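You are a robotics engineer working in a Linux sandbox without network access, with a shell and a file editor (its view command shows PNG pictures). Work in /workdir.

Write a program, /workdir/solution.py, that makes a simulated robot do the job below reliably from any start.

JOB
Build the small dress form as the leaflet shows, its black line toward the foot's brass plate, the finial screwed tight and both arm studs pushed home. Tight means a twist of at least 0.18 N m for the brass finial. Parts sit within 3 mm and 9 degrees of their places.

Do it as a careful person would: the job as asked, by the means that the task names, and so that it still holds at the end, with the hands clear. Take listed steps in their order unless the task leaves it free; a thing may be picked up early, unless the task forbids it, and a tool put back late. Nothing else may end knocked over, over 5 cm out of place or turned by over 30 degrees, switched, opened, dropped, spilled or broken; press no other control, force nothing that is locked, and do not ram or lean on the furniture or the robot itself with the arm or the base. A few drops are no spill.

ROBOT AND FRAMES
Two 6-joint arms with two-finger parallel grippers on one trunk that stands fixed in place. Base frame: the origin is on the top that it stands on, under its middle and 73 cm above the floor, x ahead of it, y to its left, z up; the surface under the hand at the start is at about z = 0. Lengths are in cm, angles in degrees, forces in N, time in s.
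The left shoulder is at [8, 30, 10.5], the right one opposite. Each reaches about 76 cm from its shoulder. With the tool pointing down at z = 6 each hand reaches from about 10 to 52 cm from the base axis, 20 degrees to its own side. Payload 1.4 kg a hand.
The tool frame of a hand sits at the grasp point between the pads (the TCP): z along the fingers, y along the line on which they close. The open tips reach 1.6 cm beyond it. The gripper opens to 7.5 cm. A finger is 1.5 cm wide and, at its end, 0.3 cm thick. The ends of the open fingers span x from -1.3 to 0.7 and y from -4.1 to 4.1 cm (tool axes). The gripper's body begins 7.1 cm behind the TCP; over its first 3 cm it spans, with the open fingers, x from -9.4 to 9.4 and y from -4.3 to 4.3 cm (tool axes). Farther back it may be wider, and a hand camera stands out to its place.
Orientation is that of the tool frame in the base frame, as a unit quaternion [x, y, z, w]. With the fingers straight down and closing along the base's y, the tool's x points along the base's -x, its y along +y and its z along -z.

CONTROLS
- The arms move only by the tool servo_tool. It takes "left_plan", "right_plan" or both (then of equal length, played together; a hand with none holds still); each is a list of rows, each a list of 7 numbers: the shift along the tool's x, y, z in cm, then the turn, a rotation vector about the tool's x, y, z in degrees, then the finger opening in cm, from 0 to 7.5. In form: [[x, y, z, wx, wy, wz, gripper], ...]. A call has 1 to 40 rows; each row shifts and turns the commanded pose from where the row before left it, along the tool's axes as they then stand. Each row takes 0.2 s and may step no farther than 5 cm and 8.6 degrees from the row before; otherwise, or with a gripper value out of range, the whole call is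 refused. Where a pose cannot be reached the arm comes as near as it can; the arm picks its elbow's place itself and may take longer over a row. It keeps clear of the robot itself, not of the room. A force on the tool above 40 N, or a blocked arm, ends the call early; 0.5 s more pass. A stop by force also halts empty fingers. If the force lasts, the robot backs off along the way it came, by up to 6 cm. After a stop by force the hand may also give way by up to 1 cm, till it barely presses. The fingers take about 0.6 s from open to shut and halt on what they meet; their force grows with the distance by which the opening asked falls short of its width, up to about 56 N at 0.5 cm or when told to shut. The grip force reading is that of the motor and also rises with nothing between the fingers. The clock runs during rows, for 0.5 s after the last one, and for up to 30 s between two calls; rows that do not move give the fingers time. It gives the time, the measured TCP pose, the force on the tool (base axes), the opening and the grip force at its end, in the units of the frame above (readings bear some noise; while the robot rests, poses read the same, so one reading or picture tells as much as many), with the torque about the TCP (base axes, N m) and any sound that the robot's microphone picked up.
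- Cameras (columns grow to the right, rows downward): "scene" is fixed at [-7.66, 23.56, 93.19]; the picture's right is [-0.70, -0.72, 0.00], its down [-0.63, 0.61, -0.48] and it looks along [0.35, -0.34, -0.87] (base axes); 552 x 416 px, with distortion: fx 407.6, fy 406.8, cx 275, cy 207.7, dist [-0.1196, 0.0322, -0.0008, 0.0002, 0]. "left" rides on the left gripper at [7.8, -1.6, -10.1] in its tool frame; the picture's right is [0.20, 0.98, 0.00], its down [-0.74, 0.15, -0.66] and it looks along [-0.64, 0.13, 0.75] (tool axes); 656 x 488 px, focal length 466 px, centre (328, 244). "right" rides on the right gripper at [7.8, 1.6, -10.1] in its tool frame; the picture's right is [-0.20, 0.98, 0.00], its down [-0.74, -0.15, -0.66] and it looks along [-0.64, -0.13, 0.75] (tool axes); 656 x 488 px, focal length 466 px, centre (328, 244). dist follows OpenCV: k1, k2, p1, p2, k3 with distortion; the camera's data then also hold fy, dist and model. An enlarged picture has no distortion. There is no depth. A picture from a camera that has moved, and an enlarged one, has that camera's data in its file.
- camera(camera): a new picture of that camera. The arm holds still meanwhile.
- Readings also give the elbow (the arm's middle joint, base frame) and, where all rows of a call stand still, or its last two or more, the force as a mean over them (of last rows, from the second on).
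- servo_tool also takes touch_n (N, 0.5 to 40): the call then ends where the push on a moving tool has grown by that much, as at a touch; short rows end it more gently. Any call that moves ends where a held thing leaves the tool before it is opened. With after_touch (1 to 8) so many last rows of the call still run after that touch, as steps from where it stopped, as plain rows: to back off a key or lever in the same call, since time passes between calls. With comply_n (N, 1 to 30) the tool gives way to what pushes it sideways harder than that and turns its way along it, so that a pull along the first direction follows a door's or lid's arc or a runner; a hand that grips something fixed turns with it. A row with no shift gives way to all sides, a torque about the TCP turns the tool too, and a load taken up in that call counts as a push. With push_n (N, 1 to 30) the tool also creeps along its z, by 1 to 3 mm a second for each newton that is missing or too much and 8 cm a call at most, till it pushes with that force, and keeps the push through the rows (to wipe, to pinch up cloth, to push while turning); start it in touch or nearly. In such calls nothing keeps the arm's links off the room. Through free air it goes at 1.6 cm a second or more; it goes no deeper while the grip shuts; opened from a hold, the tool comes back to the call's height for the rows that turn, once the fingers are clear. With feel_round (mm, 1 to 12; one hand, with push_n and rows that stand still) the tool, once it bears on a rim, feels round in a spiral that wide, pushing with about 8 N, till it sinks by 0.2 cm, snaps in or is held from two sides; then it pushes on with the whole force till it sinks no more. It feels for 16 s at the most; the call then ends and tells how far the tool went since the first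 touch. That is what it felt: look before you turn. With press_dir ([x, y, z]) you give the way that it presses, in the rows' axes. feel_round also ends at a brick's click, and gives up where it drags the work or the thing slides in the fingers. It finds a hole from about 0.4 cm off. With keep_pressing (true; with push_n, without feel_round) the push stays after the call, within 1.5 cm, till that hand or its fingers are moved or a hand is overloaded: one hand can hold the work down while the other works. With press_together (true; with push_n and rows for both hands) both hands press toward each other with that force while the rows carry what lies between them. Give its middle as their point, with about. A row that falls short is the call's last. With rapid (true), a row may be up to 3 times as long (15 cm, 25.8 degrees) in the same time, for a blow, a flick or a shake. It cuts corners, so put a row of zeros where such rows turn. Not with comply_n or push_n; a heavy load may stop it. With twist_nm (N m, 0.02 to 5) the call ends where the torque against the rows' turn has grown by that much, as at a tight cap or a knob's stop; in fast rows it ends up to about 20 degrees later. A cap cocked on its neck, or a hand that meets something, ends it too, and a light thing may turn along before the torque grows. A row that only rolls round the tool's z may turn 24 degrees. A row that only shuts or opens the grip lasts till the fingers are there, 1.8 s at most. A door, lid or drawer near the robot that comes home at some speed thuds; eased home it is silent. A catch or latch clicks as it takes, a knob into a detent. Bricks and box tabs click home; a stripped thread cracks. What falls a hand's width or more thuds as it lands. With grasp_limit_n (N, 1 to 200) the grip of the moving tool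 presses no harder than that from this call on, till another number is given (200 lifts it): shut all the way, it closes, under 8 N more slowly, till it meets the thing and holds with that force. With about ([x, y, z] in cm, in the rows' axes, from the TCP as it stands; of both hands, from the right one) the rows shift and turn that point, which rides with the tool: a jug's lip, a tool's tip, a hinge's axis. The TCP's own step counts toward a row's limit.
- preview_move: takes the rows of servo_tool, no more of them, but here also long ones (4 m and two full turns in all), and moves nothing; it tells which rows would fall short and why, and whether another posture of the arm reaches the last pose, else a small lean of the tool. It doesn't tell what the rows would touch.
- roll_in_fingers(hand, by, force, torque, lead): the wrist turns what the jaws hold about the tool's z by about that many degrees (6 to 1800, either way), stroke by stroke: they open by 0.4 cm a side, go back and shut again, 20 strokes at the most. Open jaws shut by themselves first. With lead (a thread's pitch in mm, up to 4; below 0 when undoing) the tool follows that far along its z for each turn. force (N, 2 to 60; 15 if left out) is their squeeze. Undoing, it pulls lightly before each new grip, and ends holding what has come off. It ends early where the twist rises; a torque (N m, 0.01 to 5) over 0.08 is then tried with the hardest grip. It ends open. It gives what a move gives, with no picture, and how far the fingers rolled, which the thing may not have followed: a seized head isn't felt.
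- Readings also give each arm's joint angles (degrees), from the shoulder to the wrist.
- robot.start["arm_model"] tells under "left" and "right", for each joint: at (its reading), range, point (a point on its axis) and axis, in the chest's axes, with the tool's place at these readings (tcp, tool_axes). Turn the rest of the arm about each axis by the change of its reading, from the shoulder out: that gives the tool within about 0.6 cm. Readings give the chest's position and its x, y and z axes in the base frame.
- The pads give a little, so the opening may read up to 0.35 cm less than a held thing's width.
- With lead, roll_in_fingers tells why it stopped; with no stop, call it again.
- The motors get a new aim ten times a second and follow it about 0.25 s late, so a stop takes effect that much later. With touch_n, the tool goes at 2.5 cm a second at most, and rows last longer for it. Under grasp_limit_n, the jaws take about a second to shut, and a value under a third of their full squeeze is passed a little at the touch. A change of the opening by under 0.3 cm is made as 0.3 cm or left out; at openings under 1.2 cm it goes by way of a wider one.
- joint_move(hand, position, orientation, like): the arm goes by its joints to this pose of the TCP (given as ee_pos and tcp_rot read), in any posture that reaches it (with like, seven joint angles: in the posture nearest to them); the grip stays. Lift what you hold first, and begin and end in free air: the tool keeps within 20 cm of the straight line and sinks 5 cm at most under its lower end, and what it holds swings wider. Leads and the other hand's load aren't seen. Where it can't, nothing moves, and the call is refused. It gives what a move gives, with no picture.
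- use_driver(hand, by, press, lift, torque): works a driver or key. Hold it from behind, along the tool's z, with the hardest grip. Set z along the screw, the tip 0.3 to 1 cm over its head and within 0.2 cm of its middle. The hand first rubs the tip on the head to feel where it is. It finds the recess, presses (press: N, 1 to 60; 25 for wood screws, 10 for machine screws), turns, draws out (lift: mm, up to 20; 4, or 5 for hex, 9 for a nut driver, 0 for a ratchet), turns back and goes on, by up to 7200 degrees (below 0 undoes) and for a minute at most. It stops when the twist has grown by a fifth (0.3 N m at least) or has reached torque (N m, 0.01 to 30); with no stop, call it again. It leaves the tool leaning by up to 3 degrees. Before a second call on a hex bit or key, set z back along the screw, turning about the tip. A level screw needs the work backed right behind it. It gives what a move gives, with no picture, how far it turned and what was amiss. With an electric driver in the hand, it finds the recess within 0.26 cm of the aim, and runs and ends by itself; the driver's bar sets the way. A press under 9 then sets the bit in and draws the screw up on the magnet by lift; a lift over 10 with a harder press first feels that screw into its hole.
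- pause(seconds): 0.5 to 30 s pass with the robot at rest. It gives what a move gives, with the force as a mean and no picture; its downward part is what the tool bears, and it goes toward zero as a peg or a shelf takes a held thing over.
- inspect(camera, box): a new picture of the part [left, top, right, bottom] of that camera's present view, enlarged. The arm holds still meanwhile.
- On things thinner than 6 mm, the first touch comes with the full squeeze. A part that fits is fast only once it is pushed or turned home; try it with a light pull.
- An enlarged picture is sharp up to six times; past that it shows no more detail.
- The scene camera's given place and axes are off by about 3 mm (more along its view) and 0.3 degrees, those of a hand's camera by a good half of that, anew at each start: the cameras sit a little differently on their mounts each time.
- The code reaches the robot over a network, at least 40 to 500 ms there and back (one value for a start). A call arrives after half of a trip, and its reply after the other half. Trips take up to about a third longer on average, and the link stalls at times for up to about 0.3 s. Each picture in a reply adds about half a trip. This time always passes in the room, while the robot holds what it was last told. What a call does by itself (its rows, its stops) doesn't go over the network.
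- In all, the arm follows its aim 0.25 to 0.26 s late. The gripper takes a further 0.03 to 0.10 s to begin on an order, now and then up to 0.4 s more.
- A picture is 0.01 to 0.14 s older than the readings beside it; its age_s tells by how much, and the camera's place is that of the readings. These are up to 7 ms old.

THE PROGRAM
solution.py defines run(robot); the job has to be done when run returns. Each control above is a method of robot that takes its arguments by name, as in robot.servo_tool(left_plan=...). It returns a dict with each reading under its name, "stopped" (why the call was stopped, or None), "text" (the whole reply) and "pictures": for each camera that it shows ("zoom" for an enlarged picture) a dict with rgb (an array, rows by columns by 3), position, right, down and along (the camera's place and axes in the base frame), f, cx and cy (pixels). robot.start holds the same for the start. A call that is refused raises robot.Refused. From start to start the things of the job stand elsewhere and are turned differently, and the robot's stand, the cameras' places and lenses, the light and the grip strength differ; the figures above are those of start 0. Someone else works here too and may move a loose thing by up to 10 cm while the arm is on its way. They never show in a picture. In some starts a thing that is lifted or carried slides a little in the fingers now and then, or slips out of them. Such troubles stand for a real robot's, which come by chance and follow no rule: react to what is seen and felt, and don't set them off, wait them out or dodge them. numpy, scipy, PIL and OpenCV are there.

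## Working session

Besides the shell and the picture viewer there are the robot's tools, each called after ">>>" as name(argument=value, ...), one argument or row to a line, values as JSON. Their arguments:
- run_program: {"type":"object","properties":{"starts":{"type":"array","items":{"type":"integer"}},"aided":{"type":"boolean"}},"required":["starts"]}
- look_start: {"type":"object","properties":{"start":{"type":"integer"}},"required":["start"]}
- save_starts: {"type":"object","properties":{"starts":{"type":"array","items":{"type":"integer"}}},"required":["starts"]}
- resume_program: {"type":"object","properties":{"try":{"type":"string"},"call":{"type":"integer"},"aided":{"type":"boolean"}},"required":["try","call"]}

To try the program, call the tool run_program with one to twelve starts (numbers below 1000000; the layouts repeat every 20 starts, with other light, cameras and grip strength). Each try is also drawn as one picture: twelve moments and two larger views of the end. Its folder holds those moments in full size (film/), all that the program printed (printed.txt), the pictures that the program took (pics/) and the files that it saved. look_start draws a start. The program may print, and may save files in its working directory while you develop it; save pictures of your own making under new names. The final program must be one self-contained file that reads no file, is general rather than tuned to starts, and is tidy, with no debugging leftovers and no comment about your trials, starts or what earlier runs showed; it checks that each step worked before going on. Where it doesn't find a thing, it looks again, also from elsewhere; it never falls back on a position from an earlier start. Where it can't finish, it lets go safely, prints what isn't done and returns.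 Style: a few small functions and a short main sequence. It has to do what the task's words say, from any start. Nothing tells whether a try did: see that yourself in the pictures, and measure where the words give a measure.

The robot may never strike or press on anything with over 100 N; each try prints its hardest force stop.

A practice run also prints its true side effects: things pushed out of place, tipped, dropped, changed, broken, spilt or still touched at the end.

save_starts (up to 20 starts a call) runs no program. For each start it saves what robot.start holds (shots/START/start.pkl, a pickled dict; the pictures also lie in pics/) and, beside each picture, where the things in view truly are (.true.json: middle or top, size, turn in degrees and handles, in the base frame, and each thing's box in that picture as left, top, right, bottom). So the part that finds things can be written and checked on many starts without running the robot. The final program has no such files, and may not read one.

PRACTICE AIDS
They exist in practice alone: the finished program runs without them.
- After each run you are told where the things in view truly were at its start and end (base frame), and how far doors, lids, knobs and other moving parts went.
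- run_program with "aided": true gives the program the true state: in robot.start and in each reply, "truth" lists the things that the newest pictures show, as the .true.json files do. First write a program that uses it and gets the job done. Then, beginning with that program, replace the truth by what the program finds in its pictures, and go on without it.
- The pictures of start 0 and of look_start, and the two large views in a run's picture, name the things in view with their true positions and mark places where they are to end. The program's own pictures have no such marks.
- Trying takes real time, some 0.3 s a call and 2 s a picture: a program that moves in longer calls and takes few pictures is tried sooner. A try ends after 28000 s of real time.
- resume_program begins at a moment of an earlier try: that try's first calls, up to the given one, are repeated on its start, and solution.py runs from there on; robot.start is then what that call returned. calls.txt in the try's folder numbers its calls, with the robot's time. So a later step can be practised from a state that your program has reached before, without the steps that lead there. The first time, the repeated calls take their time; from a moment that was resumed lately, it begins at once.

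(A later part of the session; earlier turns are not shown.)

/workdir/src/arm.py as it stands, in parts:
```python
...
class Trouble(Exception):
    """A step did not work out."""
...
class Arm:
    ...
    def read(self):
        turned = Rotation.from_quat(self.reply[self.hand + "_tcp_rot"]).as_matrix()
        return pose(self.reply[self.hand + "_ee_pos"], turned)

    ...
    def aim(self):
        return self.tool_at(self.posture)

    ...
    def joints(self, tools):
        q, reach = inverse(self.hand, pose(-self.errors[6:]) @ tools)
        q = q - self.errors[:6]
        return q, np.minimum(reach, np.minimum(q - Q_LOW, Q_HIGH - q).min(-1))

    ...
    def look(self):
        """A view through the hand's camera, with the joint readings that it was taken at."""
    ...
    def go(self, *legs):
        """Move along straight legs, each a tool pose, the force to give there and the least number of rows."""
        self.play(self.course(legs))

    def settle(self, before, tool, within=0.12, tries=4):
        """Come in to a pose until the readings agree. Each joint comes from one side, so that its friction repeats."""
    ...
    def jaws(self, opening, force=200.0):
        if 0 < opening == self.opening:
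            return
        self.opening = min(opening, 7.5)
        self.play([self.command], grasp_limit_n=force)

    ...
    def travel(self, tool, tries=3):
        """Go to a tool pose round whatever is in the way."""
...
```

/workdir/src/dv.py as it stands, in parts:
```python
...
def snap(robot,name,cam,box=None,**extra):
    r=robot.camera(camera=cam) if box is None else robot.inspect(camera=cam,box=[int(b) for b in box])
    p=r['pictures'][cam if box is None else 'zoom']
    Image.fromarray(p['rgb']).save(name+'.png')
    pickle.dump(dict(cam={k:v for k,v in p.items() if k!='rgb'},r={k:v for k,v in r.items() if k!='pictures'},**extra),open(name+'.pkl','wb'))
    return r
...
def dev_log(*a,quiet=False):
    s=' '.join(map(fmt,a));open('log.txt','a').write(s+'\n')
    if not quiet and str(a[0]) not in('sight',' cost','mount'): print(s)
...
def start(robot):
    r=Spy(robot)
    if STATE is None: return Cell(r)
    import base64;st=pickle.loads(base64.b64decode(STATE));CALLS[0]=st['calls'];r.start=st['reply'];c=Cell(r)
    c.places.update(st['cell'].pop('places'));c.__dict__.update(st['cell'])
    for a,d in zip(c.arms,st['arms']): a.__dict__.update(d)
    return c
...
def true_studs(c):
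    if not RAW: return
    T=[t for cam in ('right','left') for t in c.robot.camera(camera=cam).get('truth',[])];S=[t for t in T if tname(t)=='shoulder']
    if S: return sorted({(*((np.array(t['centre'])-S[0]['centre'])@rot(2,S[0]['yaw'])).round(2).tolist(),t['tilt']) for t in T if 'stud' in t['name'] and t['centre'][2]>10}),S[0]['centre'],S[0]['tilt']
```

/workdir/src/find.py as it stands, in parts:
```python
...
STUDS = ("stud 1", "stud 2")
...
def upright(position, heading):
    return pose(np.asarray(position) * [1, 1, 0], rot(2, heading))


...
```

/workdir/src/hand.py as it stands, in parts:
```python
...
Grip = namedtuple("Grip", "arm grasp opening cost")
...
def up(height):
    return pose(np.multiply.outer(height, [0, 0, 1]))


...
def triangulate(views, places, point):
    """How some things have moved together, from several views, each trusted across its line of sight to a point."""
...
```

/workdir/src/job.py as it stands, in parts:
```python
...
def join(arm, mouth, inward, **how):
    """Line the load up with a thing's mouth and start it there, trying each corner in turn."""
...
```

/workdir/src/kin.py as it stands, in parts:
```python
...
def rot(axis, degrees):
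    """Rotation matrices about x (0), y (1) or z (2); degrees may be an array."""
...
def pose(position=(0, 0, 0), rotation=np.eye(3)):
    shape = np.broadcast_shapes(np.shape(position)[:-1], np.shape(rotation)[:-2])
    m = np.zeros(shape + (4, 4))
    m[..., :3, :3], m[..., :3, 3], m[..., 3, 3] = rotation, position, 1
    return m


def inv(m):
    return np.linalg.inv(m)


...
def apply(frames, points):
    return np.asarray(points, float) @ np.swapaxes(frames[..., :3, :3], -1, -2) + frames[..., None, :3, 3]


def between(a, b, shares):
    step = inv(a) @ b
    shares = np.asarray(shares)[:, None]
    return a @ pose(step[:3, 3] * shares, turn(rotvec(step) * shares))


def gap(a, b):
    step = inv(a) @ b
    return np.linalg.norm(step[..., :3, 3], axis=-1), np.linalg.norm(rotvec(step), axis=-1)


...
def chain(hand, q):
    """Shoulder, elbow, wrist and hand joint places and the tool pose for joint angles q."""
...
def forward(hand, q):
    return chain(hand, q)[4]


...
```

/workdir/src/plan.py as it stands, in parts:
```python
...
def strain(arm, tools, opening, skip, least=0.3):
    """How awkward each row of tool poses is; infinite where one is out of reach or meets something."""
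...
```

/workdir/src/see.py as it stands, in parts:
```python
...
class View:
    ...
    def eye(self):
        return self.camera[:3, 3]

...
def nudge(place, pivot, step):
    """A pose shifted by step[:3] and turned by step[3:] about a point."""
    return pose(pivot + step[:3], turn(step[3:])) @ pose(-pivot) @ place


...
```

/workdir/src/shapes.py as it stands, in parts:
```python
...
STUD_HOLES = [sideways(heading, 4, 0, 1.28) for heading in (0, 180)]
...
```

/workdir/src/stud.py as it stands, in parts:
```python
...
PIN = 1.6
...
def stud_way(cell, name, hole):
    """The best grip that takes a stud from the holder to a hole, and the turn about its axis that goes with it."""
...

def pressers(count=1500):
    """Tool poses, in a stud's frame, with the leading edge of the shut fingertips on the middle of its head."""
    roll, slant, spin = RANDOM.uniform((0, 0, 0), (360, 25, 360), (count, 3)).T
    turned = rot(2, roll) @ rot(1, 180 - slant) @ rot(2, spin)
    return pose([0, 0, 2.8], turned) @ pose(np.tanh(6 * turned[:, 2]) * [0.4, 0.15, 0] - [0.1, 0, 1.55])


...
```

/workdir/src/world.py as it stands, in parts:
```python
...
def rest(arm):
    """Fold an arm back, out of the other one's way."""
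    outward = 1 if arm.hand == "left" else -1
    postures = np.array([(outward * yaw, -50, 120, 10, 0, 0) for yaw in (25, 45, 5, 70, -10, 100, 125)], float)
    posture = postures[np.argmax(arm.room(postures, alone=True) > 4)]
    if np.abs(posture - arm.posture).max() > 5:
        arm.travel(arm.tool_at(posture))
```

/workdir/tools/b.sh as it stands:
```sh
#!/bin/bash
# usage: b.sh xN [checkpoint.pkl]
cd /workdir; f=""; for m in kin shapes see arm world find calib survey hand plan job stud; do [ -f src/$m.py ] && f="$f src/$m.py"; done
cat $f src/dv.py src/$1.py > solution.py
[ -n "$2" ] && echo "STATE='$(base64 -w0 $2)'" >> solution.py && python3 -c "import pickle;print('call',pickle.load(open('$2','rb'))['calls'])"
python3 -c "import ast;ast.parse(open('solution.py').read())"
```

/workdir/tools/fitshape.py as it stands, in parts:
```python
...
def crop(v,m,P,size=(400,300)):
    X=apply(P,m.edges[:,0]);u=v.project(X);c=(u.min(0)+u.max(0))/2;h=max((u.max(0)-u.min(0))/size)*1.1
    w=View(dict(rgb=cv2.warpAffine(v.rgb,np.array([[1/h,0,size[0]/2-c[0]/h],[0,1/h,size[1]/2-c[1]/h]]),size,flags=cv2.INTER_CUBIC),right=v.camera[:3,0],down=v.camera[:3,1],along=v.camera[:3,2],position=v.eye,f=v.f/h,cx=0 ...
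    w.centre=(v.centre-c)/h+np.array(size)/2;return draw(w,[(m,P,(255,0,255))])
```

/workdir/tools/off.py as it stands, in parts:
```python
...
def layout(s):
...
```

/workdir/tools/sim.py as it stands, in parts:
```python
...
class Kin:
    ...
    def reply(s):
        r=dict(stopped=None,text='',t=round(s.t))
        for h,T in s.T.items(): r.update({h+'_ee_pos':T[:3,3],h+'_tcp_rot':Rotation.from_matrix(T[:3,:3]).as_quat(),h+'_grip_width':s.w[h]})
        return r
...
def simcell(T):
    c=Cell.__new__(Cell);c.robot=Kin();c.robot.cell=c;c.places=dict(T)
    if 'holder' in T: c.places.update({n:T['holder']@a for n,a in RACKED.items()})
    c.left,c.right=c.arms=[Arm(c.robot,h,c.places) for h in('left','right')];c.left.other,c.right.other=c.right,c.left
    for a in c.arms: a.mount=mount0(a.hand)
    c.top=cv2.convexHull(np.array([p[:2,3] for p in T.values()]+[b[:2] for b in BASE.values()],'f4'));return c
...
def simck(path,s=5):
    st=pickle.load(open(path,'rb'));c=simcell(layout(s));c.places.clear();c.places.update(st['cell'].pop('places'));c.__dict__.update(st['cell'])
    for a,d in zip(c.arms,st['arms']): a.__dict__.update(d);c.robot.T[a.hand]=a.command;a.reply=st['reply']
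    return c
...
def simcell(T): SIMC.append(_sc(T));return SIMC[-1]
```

>>> resume_program(
  try="035_start5",
  call=1758,
  aided=true,
)

```text
start 5: the program crashed; ended at 2693 s after 241 calls; force stops 0; side effects: fm arm0 is still touched; picture: runs/040_start5/film.png
truly, at the start (base frame, cm): black foot middle [24.7, 0.1, 1.7], turned 162.0 degrees; column middle [36.3, -17.1, 13.5], turned -80.0 degrees; turned stem middle [29.0, -31.7, 1.9], turned -159.0 degrees; hem plate middle [32.5, 20.7, 0.4], turned 53.0 degrees; hip section middle [47.5, 38.6, 1.8], turned -56.0 degrees; waist section middle [43.4, -29.4, 1.6], turned -1.0 degrees; rib section middle [16.2, 14.5, 1.0], turned 43.0 degrees; bust section middle [44.4, 25.3, 1.3], turned -170.0 degrees; shoulder section middle [23.8, 35.7, 1.7], turned 167.0 degrees; neck section middle [10.3, -0.6, 0.9], turned 43.0 degrees; neck plate middle [25.9, -41.4, 0.4], turned 64.0 degrees; arm stud middle [29.2, -16.4, 4.0], turned 99.0 degrees; brass finial middle [39.6, -39.4, 1.4], turned 172.0 degrees; parts holder middle [33.3, -17.6, 2.5], turned -80.0 degrees; dress form leaflet middle [63.1, 1.9, 13.3], turned -93.0 degrees
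truly, at the end (base frame, cm): black foot middle [25.3, 0.6, 1.7], turned 78.0 degrees; hem plate middle [25.3, 0.5, 8.0], turned -103.0 degrees; hip section middle [25.1, 0.6, 10.2], turned 77.0 degrees; waist section middle [25.3, 0.6, 13.6], turned 78.0 degrees; rib section middle [25.5, 0.6, 16.2], turned 78.0 degrees; bust section middle [25.7, 0.5, 18.5], turned 77.0 degrees; shoulder section middle [25.4, 0.6, 21.5], turned 77.0 degrees; neck plate middle [25.3, 0.6, 25.3], turned 118.0 degrees; arm stud middle [26.1, 8.5, 21.2], turned 171.0 degrees; brass finial middle [25.3, 0.6, 27.0], turned -73.0 degrees; parts holder middle [33.5, -17.5, 2.5], turned -80.0 degrees; dress form leaflet middle [63.1, 1.9, 13.3], turned -93.0 degrees
([(-4.85, 0.11, -0.3, 93)], [25.6, 1.2, 21.5], 2)
([(-4.34, 0.13, -0.4, 86), (-4.24, 0.15, -0.4, 86)], [25.4, 0.6, 21.5], 0)
Traceback (most recent call last):
  File "solution.py", line 1984, in run
    start_stud(c,n,h);checkpoint(c,n);print(true_studs(c))
    ~~~~~~~~~~^^^^^^^
  File "solution.py", line 1816, in start_stud
    watch(arm.other, hole, hole @ up(1) @ inv(arm.hold))
    ~~~~~^^^^^^^^^^^^^^^^^^^^^^^^^^^^^^^^^^^^^^^^^^^^^^^
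  File "solution.py", line 1350, in watch
    raise Trouble(f"the {arm.hand} hand finds no place to watch from")
<run_path>.Trouble: the left hand finds no place to watch from
```

```bash
cd /workdir && grep -v settle runs/040_start5/log.txt | sed 's/array//g; s/  */ /g' | cut -c1-210
```

```text
vantage left foot [-11.89 24.54 13.8 ] [ -5.45 -40.04 134.69 42.97 75.31 -70.22]
 tri 1 stud 1 0.80 0.61 [ 0.22 0.16 -0.1 -1.12 0.17 -2.6 ]
 tri 2 stud 1 0.58 0.94 [-0.24 -0.62 -0.58 2.57 -0.52 0.88]
 tri 3 column 0.35 0.26 [-0.17 -0.73 0.22 -1.63 -0.33 -0.36]
 tri 4 column 0.38 0.43 [0.53 0.32 0.12 0.4 1.76 0.12]
stud pushed [-0.04 0.45 0. ] [ 0.03 0.31 -1.25] ([(-4.95, 0.09, -0.3, 92)], [25.7, 1.2, 21.5], 2)
caught [21.08 21.14] ([(-4.92, -0.01, -0.3, 92)], [25.5, 1.2, 21.5], 2)
CK stud 1 1799 2497.30
 tri 5 hole 0.90 1.00 [ 0.62 0.37 -0.47 -1. 0.2 -0.91]
 tri 6 hole 0.91 1.00 [ 0.04 -0.11 -0.08 -1.19 0.24 -1.07]
 tri 7 stud 1 0.68 0.92 [ 0.93 1.04 0.02 1.28 -0.24 0.39]
 tri 8 stud 1 0.70 0.90 [ 0.51 0.46 -0.04 1.21 -0.2 0.32]
CK pressing 1841 2547.80
press 0.00 [('left', ([0.03, 0.09, 0.62]), 3), ('right', ([-0.04, 0.01, -0.22]), 5)] ([(-4.85, 0.11, -0.3, 93)], [25.6, 1.2, 21.5], 2)
press 0.10 [('left', ([-0.12, 0.11, 0.4 ]), 3), ('right', ([-0.05, -0. , -0.18]), 8)] ([(-4.85, 0.11, -0.3, 92)], [25.6, 1.2, 21.5], 2)
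press 0.20 [('left', ([-0.13, 0.11, 0.35]), 7), ('right', ([-0.08, -0.01, -0.17]), 10)] ([(-4.85, 0.11, -0.3, 92)], [25.6, 1.2, 21.5], 2)
press 0.30 [('left', ([-0.13, -0.03, 0.29]), 7), ('right', ([-0.11, 0.09, -0.09]), 9)] ([(-4.85, 0.11, -0.3, 90)], [25.7, 1.2, 21.5], 2)
press 0.40 [('left', ([-0.18, -0.17, 0.16]), 13), ('right', ([-0.29, 0.13, -0.03]), 13)] ([(-4.68, 0.25, -0.2, 86)], [25.9, 1.0, 21.5], 2)
press 0.50 [('left', ([-0.19, -0.18, 0.15]), 15), ('right', ([-0.33, 0.19, 0.06]), 16)] ([(-4.71, 0.27, -0.2, 84), (-4.71, 0.27, -0.2, 85)], [25.9, 1.1, 21.5], 2)
press 0.60 [('left', ([-0.21, -0.16, 0.09]), 17), ('right', ([-0.38, 0.2 , 0.11]), 18)] ([(-4.61, 0.29, -0.2, 83)], [25.9, 1.0, 21.5], 2)
press 0.70 [('left', ([-0.23, -0.13, 0.06]), 20), ('right', ([-0.4 , 0.2 , 0.16]), 21)] ([(-4.68, 0.17, -0.2, 82)], [25.8, 1.1, 21.5], 2)
press 0.80 [('left', ([-0.21, -0.08, 0.02]), 18), ('right', ([-0.31, 0.21, 0.2 ]), 24)] ([(-4.58, 0.2, -0.2, 82)], [25.8, 1.0, 21.5], 2)
press 0.90 [('left', ([-0.23, -0.06, -0.03]), 22), ('right', ([-0.43, 0.27, 0.19]), 22)] ([(-4.51, 0.32, -0.2, 82)], [25.8, 1.0, 21.5], 2)
press 1.00 [('left', ([-0.26, -0.05, -0.06]), 24), ('right', ([-0.41, 0.32, 0.22]), 26)] ([(-4.51, 0.32, -0.2, 83)], [25.8, 1.0, 21.5], 2)
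press 1 [('left', ([-0.27, -0.03, -0.08]), 24), ('right', ([-0.38, 0.39, 0.21]), 25)] ([(-4.52, 0.24, -0.2, 83)], [25.7, 1.0, 21.5], 2)
press 0.87 [('left', ([-0.3 , 0.02, -0.07]), 19), ('right', ([-0.37, 0.44, 0.26]), 19)] ([(-4.39, 0.17, -0.2, 84)], [25.6, 1.0, 21.5], 2)
press 0.75 [('left', ([-0.31, 0.01, -0.09]), 17), ('right', ([-0.33, 0.49, 0.26]), 18)] ([(-4.32, 0.29, -0.3, 84)], [25.6, 0.9, 21.5], 1)
press 0.62 [('left', ([-0.3 , 0.03, -0.07]), 14), ('right', ([-0.28, 0.49, 0.23]), 14)] ([(-4.3, 0.19, -0.3, 84)], [25.5, 0.9, 21.5], 1)
press 0.50 [('left', ([-0.3 , 0.02, -0.06]), 12), ('right', ([-0.26, 0.5 , 0.21]), 11)] ([(-4.3, 0.19, -0.3, 85)], [25.5, 0.9, 21.5], 1)
press 0.37 [('left', ([-0.3 , 0.07, -0.03]), 9), ('right', ([-0.26, 0.5 , 0.2 ]), 9)] ([(-4.3, 0.19, -0.3, 85)], [25.5, 0.9, 21.5], 1)
press 0.25 [('left', ([-0.26, 0.05, -0.02]), 7), ('right', ([-0.29, 0.49, 0.2 ]), 6)] ([(-4.3, 0.19, -0.3, 85)], [25.5, 0.9, 21.5], 1)
press 0.12 [('left', ([-0.27, 0.06, 0.04]), 3), ('right', ([-0.26, 0.43, 0.16]), 4)] ([(-4.3, 0.19, -0.3, 85)], [25.5, 0.9, 21.5], 1)
press 0.00 [('left', ([-0.25, 0.16, 0.09]), 2), ('right', ([-0.24, 0.33, 0.09]), 0)] ([(-4.27, 0.17, -0.3, 85)], [25.4, 0.9, 21.5], 1)
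CK stud 1pressed 1965 2639.40
locate 9 holder 0.69 0.52 [-0.05 -0.03 0.06] [ 0.29 1.16 -0.42]
at [-0.01 -0.06 0.01] [ 0.09 -0.17 0. ] [ 0.35 1.29 -0.23 -0.35 0.56 0.51]
shut stud 2 1.95
locate 10 holder 0.69 0.49 [-0.08 0.1 -0.03] [0.55 1.43 0.53]
drawn 0.62 [-0.08 0.1 -0.03]
locate 11 holder 0.69 0.36 [-0.01 -0.02 0.05] [0.39 1.2 0.28]
hold 12 stud 2 0.60 0.94 1.95 [ 0.08 0.12 -0.04] [-0.7 -0.08 0.64]
```

```bash
cd /workdir && cat > src/x20.py <<'E'
def run(robot):
    c=start(robot);holes=sorted(c.places['shoulder']@STUD_HOLES,key=lambda h:-h[1,3])
    P=[(a,h,pose(-.7*h[:3,2])@a.aim,np.zeros(3)) for a,h in zip(c.arms,holes)][::-1]
    def say(t): dev_log(t,[((a.tool-T)[:3,3]@h[:3,:3],round(a.reply[a.hand+'_contact_force']@h[:3,2])) for a,h,T,_ in P],true_studs(c),quiet=True)
    for k,F in enumerate((0,3,6,9,12,15,18,21,24,27,30,33)):
        for a,h,T,fix in P:
            d=min(k/5,1)*(.4 if a is c.right else .65)
            leg=lambda x,y,n:(pose(h[:3,:3]@(fix+[x,y,-d]))@T,-F*h[:3,2],n)
            ring=[leg(.45*np.cos(t),.45*np.sin(t),1) for t in np.arange(0,2*np.pi,.7)] if a is c.right and F>3 else []
            a.go(leg(0,0,2),*ring,leg(0,0,2))
            fix-=.8*((a.tool-T)[:3,3]@h[:3,:3])*[1,1,0]
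        say(F)
        if F in(3,33): snap(c.robot,f'r{F}','right');snap(c.robot,f'l{F}','left')
E
tools/b.sh x20 runs/040_start5/ck_pressing.pkl
```

```text
call 1841
```

>>> resume_program(
  try="040_start5",
  call=1841,
  aided=true,
)

```text
start 5: the program ran to its end; ended at 2626 s after 77 calls; force stops 0; side effects: fm shoulder is still touched; fm arm1 is still touched; picture: runs/041_start5/film.png
truly, at the start (base frame, cm): black foot middle [24.7, 0.1, 1.7], turned 162.0 degrees; column middle [36.3, -17.1, 13.5], turned -80.0 degrees; turned stem middle [29.0, -31.7, 1.9], turned -159.0 degrees; hem plate middle [32.5, 20.7, 0.4], turned 53.0 degrees; hip section middle [47.5, 38.6, 1.8], turned -56.0 degrees; waist section middle [43.4, -29.4, 1.6], turned -1.0 degrees; rib section middle [16.2, 14.5, 1.0], turned 43.0 degrees; bust section middle [44.4, 25.3, 1.3], turned -170.0 degrees; shoulder section middle [23.8, 35.7, 1.7], turned 167.0 degrees; neck section middle [10.3, -0.6, 0.9], turned 43.0 degrees; neck plate middle [25.9, -41.4, 0.4], turned 64.0 degrees; arm stud middle [29.2, -16.4, 4.0], turned 99.0 degrees; brass finial middle [39.6, -39.4, 1.4], turned 172.0 degrees; parts holder middle [33.3, -17.6, 2.5], turned -80.0 degrees; dress form leaflet middle [63.1, 1.9, 13.3], turned -93.0 degrees
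truly, at the end (base frame, cm): black foot middle [25.3, 0.6, 1.7], turned 79.0 degrees; turned stem middle [25.3, 0.6, 5.7], turned -128.0 degrees; hem plate middle [25.2, 0.6, 8.0], turned -105.0 degrees; hip section middle [25.0, 0.7, 10.2], turned 75.0 degrees; waist section middle [25.2, 0.8, 13.6], turned 76.0 degrees; rib section middle [25.4, 0.8, 16.2], turned 76.0 degrees; bust section middle [25.6, 0.8, 18.5], turned 74.0 degrees; shoulder section middle [25.3, 0.9, 21.5], turned 74.0 degrees; neck section middle [25.2, 0.9, 24.0], turned -28.0 degrees; neck plate middle [25.2, 1.0, 25.3], turned 115.0 degrees; arm stud middle [24.1, -2.7, 21.2], turned -17.0 degrees; brass finial middle [25.1, 1.0, 27.0], turned -75.0 degrees; parts holder middle [33.6, -17.5, 2.5], turned -81.0 degrees; dress form leaflet middle [63.1, 1.9, 13.3], turned -93.0 degrees
```

```bash
cd /workdir && sed 's/array//g; s/  */ /g' runs/041_start5/log.txt | cut -c1-170; python3 - <<'E'
from PIL import Image
import numpy as np
Image.fromarray(np.hstack([np.array(Image.open(f'runs/041_start5/{n}.png').rotate(180).crop((200,110,456,366)).resize((400,400),Image.BICUBIC)) for n in('r3','r33','l3','l33')])).save('v/m.png')
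E
```

```text
0 [(([-0.15, -0.05, -0. ]), 3), (([0.07, 0.07, 0. ]), 2)] ([(-4.85, 0.11, -0.3, 92)], [25.6, 1.2, 21.5], 2)
3 [(([-0.15, 0. , -0.12]), 8), (([ 0.04, 0.08, -0.09]), 4)] ([(-4.92, -0.01, -0.3, 92)], [25.6, 1.3, 21.5], 2)
6 [(([-0.43, -0.31, -0.38]), 8), (([ 0.08, 0.01, -0.17]), 7)] ([(-4.77, 0.23, -0.2, 85)], [25.7, 1.2, 21.5], 2)
9 [(([-0.47, -0.13, -0.41]), 10), (([-0.05, -0.07, -0.23]), 10)] ([(-4.68, 0.25, -0.2, 82)], [25.9, 1.2, 21.5], 2)
12 [(([-0.46, -0.04, -0.52]), 15), (([-0.11, -0.16, -0.29]), 12)] ([(-4.68, 0.25, -0.2, 82)], [26.0, 1.2, 21.5], 2)
15 [(([-0.21, 0.07, -0.64]), 18), (([-0.13, -0.19, -0.35]), 18)] ([(-4.68, 0.25, -0.2, 82)], [26.0, 1.2, 21.5], 2)
18 [(([-0.22, 0.1 , -0.71]), 19), (([-0.14, -0.23, -0.38]), 18)] ([(-4.46, 0.2, -0.2, 82)], [26.0, 1.1, 21.5], 2)
21 [(([-0.3 , 0.02, -0.68]), 19), (([-0.15, -0.15, -0.45]), 20)] ([(-4.48, 0.3, -0.2, 82)], [26.0, 1.1, 21.5], 2)
24 [(([-0.18, -0. , -0.78]), 23), (([-0.17, -0.1 , -0.48]), 21)] ([(-4.37, 0.15, -0.2, 83)], [25.9, 1.1, 21.5], 2)
27 [(([-0.11, -0.12, -0.83]), 23), (([-0.19, -0.01, -0.55]), 22)] ([(-4.29, 0.27, -0.2, 83), (-4.29, 0.27, -0.2, 84)], [25.8, 1.1, 21.5], 2)
30 [(([ 0.03, -0.51, -1.01]), 22), (([-0.28, 0.22, -0.82]), 24)] ([(-3.79, 0.16, -0.3, 89)], [25.4, 0.9, 21.5], 1)
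33 [(([ 0.14, -0.46, -1.04]), 26), (([-0.27, 0.25, -0.86]), 26)] ([(-3.79, 0.16, -0.3, 89)], [25.3, 0.9, 21.5], 1)
```

View /workdir/v/m.png

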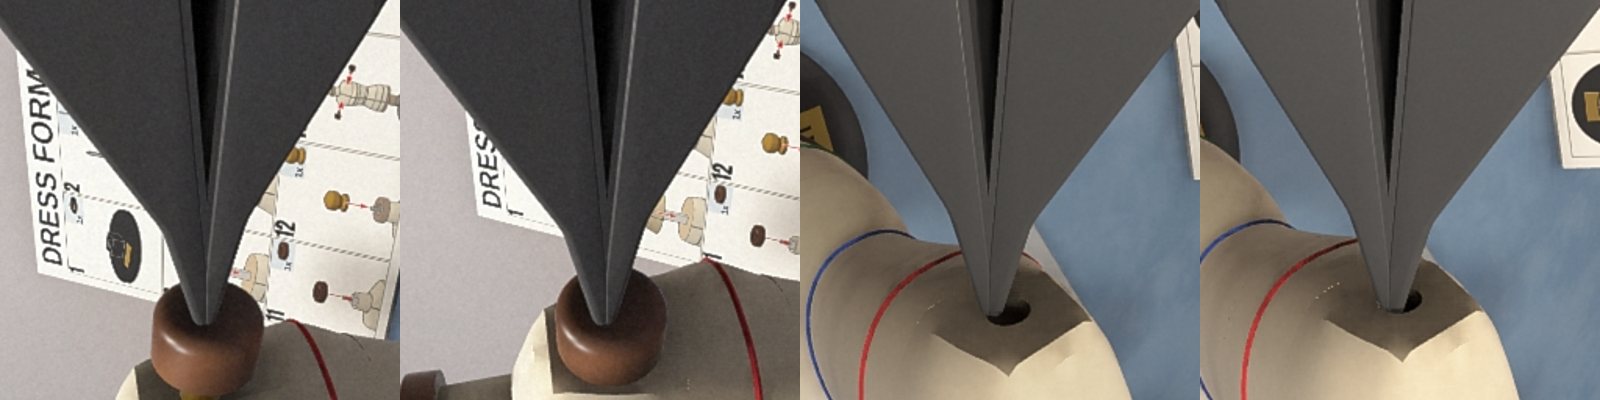

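```bash
cd /workdir && cat > src/x20.py <<'E'
def run(robot):
    c=start(robot);holes=sorted(c.places['shoulder']@STUD_HOLES,key=lambda h:-h[1,3])
    a,b,h,hb=c.right,c.left,holes[1],holes[0]
    top=apply(pose(-.7*h[:3,2])@a.aim,[.1,0,1.55]-np.tanh(6*(h[:3,2]@a.aim[:3,:3]))*[.4,.15,0])[0];S=pose(top,h[:3,:3])@up(-2.8)
    G=np.array([pose([0,0,1.85+.55*abs(np.sin(np.radians(s)))],rot(2,r)@rot(1,180-s))@pose([-.1,0,-1.55]) for r in range(0,360,5) for s in range(-20,21,5)])
    g=G[gap(a.aim,S@G)[1].argmin()];print(gap(a.aim,S@g),a.joints(S@g))
    a.jaws(3.6);a.settle(S@up(1.7)@g,S@g);a.jaws(0);snap(c.robot,'r0','right')
    P=[(a,h,S@g),(b,hb,pose(-.7*hb[:3,2])@b.aim)]
    def say(t): dev_log(t,a.width,[((a.tool-T)[:3,3]@h[:3,:3],round(a.reply[a.hand+'_contact_force']@h[:3,2])) for a,h,T in P],true_studs(c),quiet=True)
    for k,F in enumerate((0,3,6,9,12,15,18,21,24,27,30)):
        for r,h,T in P:
            d=min(k/5,1)*(.4 if r is a else .65)
            r.go((pose(-d*h[:3,2])@T,-F*h[:3,2],4))
        say(F)
    snap(c.robot,'r1','right')
E
tools/b.sh x20 runs/040_start5/ck_pressing.pkl
```

```text
call 1841
```

>>> resume_program(
  try="040_start5",
  call=1841,
  aided=true,
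)

```text
start 5: the program ran to its end; ended at 2609 s after 77 calls; force stops 0; side effects: fm shoulder is still touched; fm arm1 is still touched; picture: runs/042_start5/film.png
truly, at the start (base frame, cm): black foot middle [24.7, 0.1, 1.7], turned 162.0 degrees; column middle [36.3, -17.1, 13.5], turned -80.0 degrees; turned stem middle [29.0, -31.7, 1.9], turned -159.0 degrees; hem plate middle [32.5, 20.7, 0.4], turned 53.0 degrees; hip section middle [47.5, 38.6, 1.8], turned -56.0 degrees; waist section middle [43.4, -29.4, 1.6], turned -1.0 degrees; rib section middle [16.2, 14.5, 1.0], turned 43.0 degrees; bust section middle [44.4, 25.3, 1.3], turned -170.0 degrees; shoulder section middle [23.8, 35.7, 1.7], turned 167.0 degrees; neck section middle [10.3, -0.6, 0.9], turned 43.0 degrees; neck plate middle [25.9, -41.4, 0.4], turned 64.0 degrees; arm stud middle [29.2, -16.4, 4.0], turned 99.0 degrees; brass finial middle [39.6, -39.4, 1.4], turned 172.0 degrees; parts holder middle [33.3, -17.6, 2.5], turned -80.0 degrees; dress form leaflet middle [63.1, 1.9, 13.3], turned -93.0 degrees
truly, at the end (base frame, cm): black foot middle [25.3, 0.6, 1.7], turned 78.0 degrees; turned stem middle [25.3, 0.5, 5.7], turned -124.0 degrees; hem plate middle [25.3, 0.6, 8.0], turned -101.0 degrees; hip section middle [25.1, 0.6, 10.2], turned 79.0 degrees; waist section middle [25.3, 0.7, 13.6], turned 80.0 degrees; rib section middle [25.5, 0.6, 16.2], turned 80.0 degrees; bust section middle [25.7, 0.6, 18.5], turned 79.0 degrees; shoulder section middle [25.5, 0.7, 21.5], turned 79.0 degrees; neck section middle [25.4, 0.7, 24.0], turned -23.0 degrees; neck plate middle [25.4, 0.7, 25.3], turned 120.0 degrees; arm stud middle [24.6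, -3.0, 21.1], turned -11.0 degrees; brass finial middle [25.4, 0.7, 27.0], turned -71.0 degrees; parts holder middle [33.6, -17.5, 2.5], turned -81.0 degrees; dress form leaflet middle [63.1, 1.9, 13.3], turned -93.0 degrees
(np.float64(1.6389582761054873), np.float64(6.4482786364866005)) (array([ 25.13, -32.82, 163.64, -42.27, -43.77,  87.9 ]), np.float64(11.359747533642434))
```

```bash
cd /workdir && sed 's/array//g; s/  */ /g' runs/042_start5/log.txt | cut -c1-170
```

```text
 settle 0.07 0.27
0 1.91 [(([ 0.04, 0.11, -0.09]), 5), (([ 0.05, 0.07, -0.01]), 3)] ([(-4.83, 0.01, -0.3, 91)], [25.6, 1.2, 21.5], 2)
3 1.91 [(([ 0.05, 0.12, -0.09]), 7), (([ 0.09, 0.09, -0.13]), 5)] ([(-4.83, 0.01, -0.3, 91)], [25.6, 1.2, 21.5], 2)
6 1.91 [(([ 0.04, 0.13, -0.12]), 11), (([ 0.09, 0.09, -0.18]), 9)] ([(-4.83, 0.01, -0.3, 91)], [25.6, 1.2, 21.5], 2)
9 1.91 [(([ 0.06, 0.15, -0.19]), 14), (([ 0.07, 0.08, -0.2 ]), 13)] ([(-4.75, 0.13, -0.3, 90)], [25.7, 1.2, 21.5], 2)
12 1.91 [(([ 0.03, 0.15, -0.35]), 17), (([ 0.05, 0.07, -0.24]), 15)] ([(-4.63, 0.06, -0.3, 91)], [25.7, 1.2, 21.5], 2)
15 1.91 [(([ 0.04, 0.19, -0.41]), 20), (([ 0.03, -0. , -0.28]), 19)] ([(-4.63, 0.06, -0.3, 91)], [25.8, 1.2, 21.5], 2)
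18 1.91 [(([ 0.06, 0.26, -0.45]), 22), (([ 0.04, -0.08, -0.41]), 19)] ([(-4.53, 0.08, -0.3, 91)], [25.9, 1.1, 21.5], 2)
21 1.91 [(([ 0.15, 0.18, -0.58]), 21), (([-0.08, 0.27, -0.86]), 20)] ([(-3.78, 0.08, -0.4, 90)], [25.5, 0.6, 21.5], 0)
24 1.91 [(([ 0.13, 0.08, -0.67]), 22), (([-0.26, 0.4 , -0.91]), 19)] ([(-3.78, 0.15, -0.4, 90)], [25.4, 0.7, 21.5], 0)
27 1.91 [(([ 0.12, 0.07, -0.68]), 23), (([-0.28, 0.39, -0.93]), 20)] ([(-3.8, 0.18, -0.4, 90)], [25.5, 0.7, 21.5], 0)
30 1.91 [(([ 0.11, 0.08, -0.71]), 27), (([-0.31, 0.38, -0.99]), 26)] ([(-3.8, 0.18, -0.4, 90)], [25.5, 0.7, 21.5], 0)
```

```bash
cd /workdir && python3 - <<'E'
s=open('src/stud.py').read()
s=s[:s.index('def pressers')]+'''PRESSERS = np.array([pose([0, 0, PIN + 0.25 + abs(slant) / 100], rot(2, roll) @ rot(1, 180 - slant)) @ pose([-0.1, 0, -1.55])
                     for roll in range(0, 360, 6) for slant in range(-24, 25, 4)])


def best_presser(arm, hole):
    """The grip in line with a hole under which the arm's joints bend least when it presses."""
    tools = hole @ up(np.array([-2.6, 3.6])) @ PRESSERS[:, None]
    q, reach = arm.joints(tools)
    good = np.flatnonzero(reach.min(1) > 6)
    moved = forward(arm.hand, q[good, :1] + 0.01 * np.eye(7, 6, -1)) @ [0, 0, 1.6, 1]
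    levers = (moved[:, 1:] - moved[:, :1]) @ hole[:, 2] / np.radians(0.01)
    costs = (levers**2 / arm.GAINS).sum(1) / 10 + (1 - reach[good].min(1) / 15).clip(0)
    for k in np.argsort(costs)[:10]:
        if strain(arm, tools[good[k], None], 3.6, ("shoulder", "bust", *STUDS))[0] < np.inf:
            return Grip(arm, PRESSERS[good[k]], 3.6, costs[k])
    return Grip(arm, None, 0, np.inf)


def face_hole(arm, hole, name):
    """Bring a hand before the stud in a hole, or shut before the bare hole; returns its poses at the touch and at the end."""
    home, grip = hole @ up(-PIN if name else -PIN - 0.25), best_presser(arm, hole)
    if grip.grasp is None:
        raise Trouble(f"the {arm.hand} hand cannot press on the form's side")
    stud = arm.places.get(name, home)
    arm.jaws(grip.opening if name else 0)
    arm.travel(hole @ up(3.6) @ grip.grasp)
    for distance in (3, 2):
        arm.go((stud @ up(distance) @ grip.grasp, 0, 4))
        face = stud @ up(PIN + 0.25)
        moved = triangulate([arm.look()], {name: stud} if name else {"hole": face}, face[:3, 3])
        stud = pose((moved @ face - face)[:3, 3]) @ stud
    arm.settle(stud @ up(1.7) @ grip.grasp, stud @ up(0 if name else 0.6) @ grip.grasp)
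    return stud @ grip.grasp, stud @ up((inv(stud) @ home)[2, 3]) @ grip.grasp


def press_studs(cell, force):
    """Squeeze the form between both hands, which pushes the studs in it home."""
    holes = sorted(cell.places["shoulder"] @ STUD_HOLES, key=lambda hole: -hole[1, 3])
    names = [next((name for name in STUDS if gap(hole, cell.places[name])[0] < 2), None) for hole in holes]
    rest(cell.right)
    hands = [(arm, hole[:3, 2], *face_hole(arm, hole, name)) for arm, hole, name in zip(cell.arms, holes, names)]
    for arm in cell.arms:
        arm.jaws(0)
    for step, share in enumerate((*np.linspace(0, 1, 11), *np.linspace(0.87, 0, 8))):
        for arm, outward, touch, home in hands[::(-1)**step]:
            arm.go((between(touch, home, [min(step / 6, 1)])[0], -force * share * outward, 3))
        dev_log("press", share, [((arm.tool - home)[:3, 3] @ holes[0][:3, :3], round(arm.reply[arm.hand + "_contact_force"] @ outward)) for arm, outward, touch, home in hands], quiet=True)  #dev
    for arm, name in zip(cell.arms, names):
        if name:
            arm.jaws(3.6)
    for arm, outward, _, home in hands:
        arm.go((pose(5 * outward) @ home, 0, 6))
'''
open('src/stud.py','w').write(s)
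E
cat > /tmp/t.py <<'E'
exec(open('/workdir/tools/sim.py').read())
c=simcell({'leaflet':layout(5)['leaflet']})
for yaw in (70,80,90):
  print('yaw',yaw,' y=',list(range(-12,13,4)))
  for x in (18,22,26,30,34):
    o=[]
    for y in range(-12,13,4):
        S=upright((x,y,0),yaw)@up(19.8)
        o.append('%4.1f/%4.1f'%(best_presser(c.left,S@STUD_HOLES[0]).cost,best_presser(c.right,S@STUD_HOLES[1]).cost))
    print(x,'  '.join(o))
c=simck('runs/040_start5/ck_stud_1pressed.pkl');hole=c.places['shoulder']@STUD_HOLES[0];g,spin=stud_way(c,'stud 2',hole)
W=hole@up(1)@g.grasp;print(g.arm.hand,g.arm.joints(W),[p.round() for p in chain('right',g.arm.joints(W)[0])[:4]])
p=apply(hole,[0,0,1])[0]
print([g.arm.joints(nudge(W,p,np.r_[0,0,0,hole[:3,:2]@(x,y)]))[0].round() for x in(-10,10) for y in(-10,10)])
E
time timeout 300 python3 -u /tmp/t.py
```

```text
yaw 70  y= [-12, -8, -4, 0, 4, 8, 12]
18  0.9/ inf   0.8/ 2.4   0.7/ inf   0.6/ 0.6   1.0/ 0.4   inf/ 0.5   inf/ 0.5
22  1.2/ inf   1.0/ 1.2   1.0/ 0.3   0.8/ 0.3   1.0/ 0.4   inf/ 0.5   inf/ 0.5
26  1.4/ 2.2   1.3/ 0.6   1.2/ 0.3   1.1/ 0.4   1.3/ 0.5   inf/ 0.5   inf/ 0.5
30  1.7/ 0.6   1.6/ 0.5   1.5/ 0.4   1.4/ 0.5   1.6/ 0.5   inf/ 0.5   inf/ 0.5
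34  2.1/ 0.7   2.0/ 0.5   1.8/ 0.5   1.8/ 0.5   1.9/ 0.5   inf/ 0.6   inf/ 0.6
yaw 80  y= [-12, -8, -4, 0, 4, 8, 12]
18  0.7/ inf   0.6/ inf   0.5/ 0.6   0.5/ 0.3   0.5/ 0.4   inf/ 0.5   inf/ 0.5
22  0.8/ inf   0.7/ 0.7   0.7/ 0.6   0.7/ 0.3   0.6/ 0.4   inf/ 0.5   inf/ 0.5
26  1.0/ inf   0.9/ 0.6   0.9/ 0.5   0.9/ 0.4   0.8/ 0.5   1.3/ 0.5   inf/ 0.5
30  1.3/ 0.6   1.2/ 0.6   1.1/ 0.5   1.1/ 0.5   1.0/ 0.6   1.3/ 0.6   inf/ 0.6
34  1.6/ 0.8   1.5/ 0.8   1.5/ 0.7   1.4/ 0.7   1.3/ 0.8   1.4/ 0.8   inf/ 0.8
yaw 90  y= [-12, -8, -4, 0, 4, 8, 12]
18  0.5/ inf   0.5/ inf   0.4/ 0.6   0.5/ 0.5   0.6/ 0.4   inf/ 0.5   inf/ 0.5
22  0.6/ inf   0.5/ 1.0   0.5/ 0.5   0.5/ 0.5   0.5/ 0.5   1.0/ 0.5   inf/ 0.6
26  0.7/ inf   0.7/ 0.6   0.6/ 0.6   0.6/ 0.6   0.6/ 0.6   0.6/ 0.7   inf/ 0.7
30  0.9/ 1.3   0.9/ 0.8   0.8/ 0.9   0.8/ 0.8   0.9/ 0.8   0.8/ 0.9   1.3/ 0.9
34  1.1/ 1.2   1.1/ 1.0   1.1/ 1.1   1.0/ 1.0   1.1/ 1.1   1.0/ 1.1   1.2/ 1.1
right (array([ 84.99,  28.62,  72.97,  58.42,  69.52, -17.48]), np.float64(18.475827184006747)) [array([  6., -28.,  10.]), array([  7., -15.,  34.]), array([ 9., 10., 35.]), array([10., 12., 28.])]
[array([ 86.,  12.,  99.,  19.,  65., -39.]), array([ 86.,  22.,  85.,  44.,  65., -38.]), array([84., 39., 54., 81., 72.,  8.]), array([ 83.,  58.,  24., 110.,  69.,   6.])]
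real	0m0.893s
user	0m0.968s
sys	0m0.044s
```

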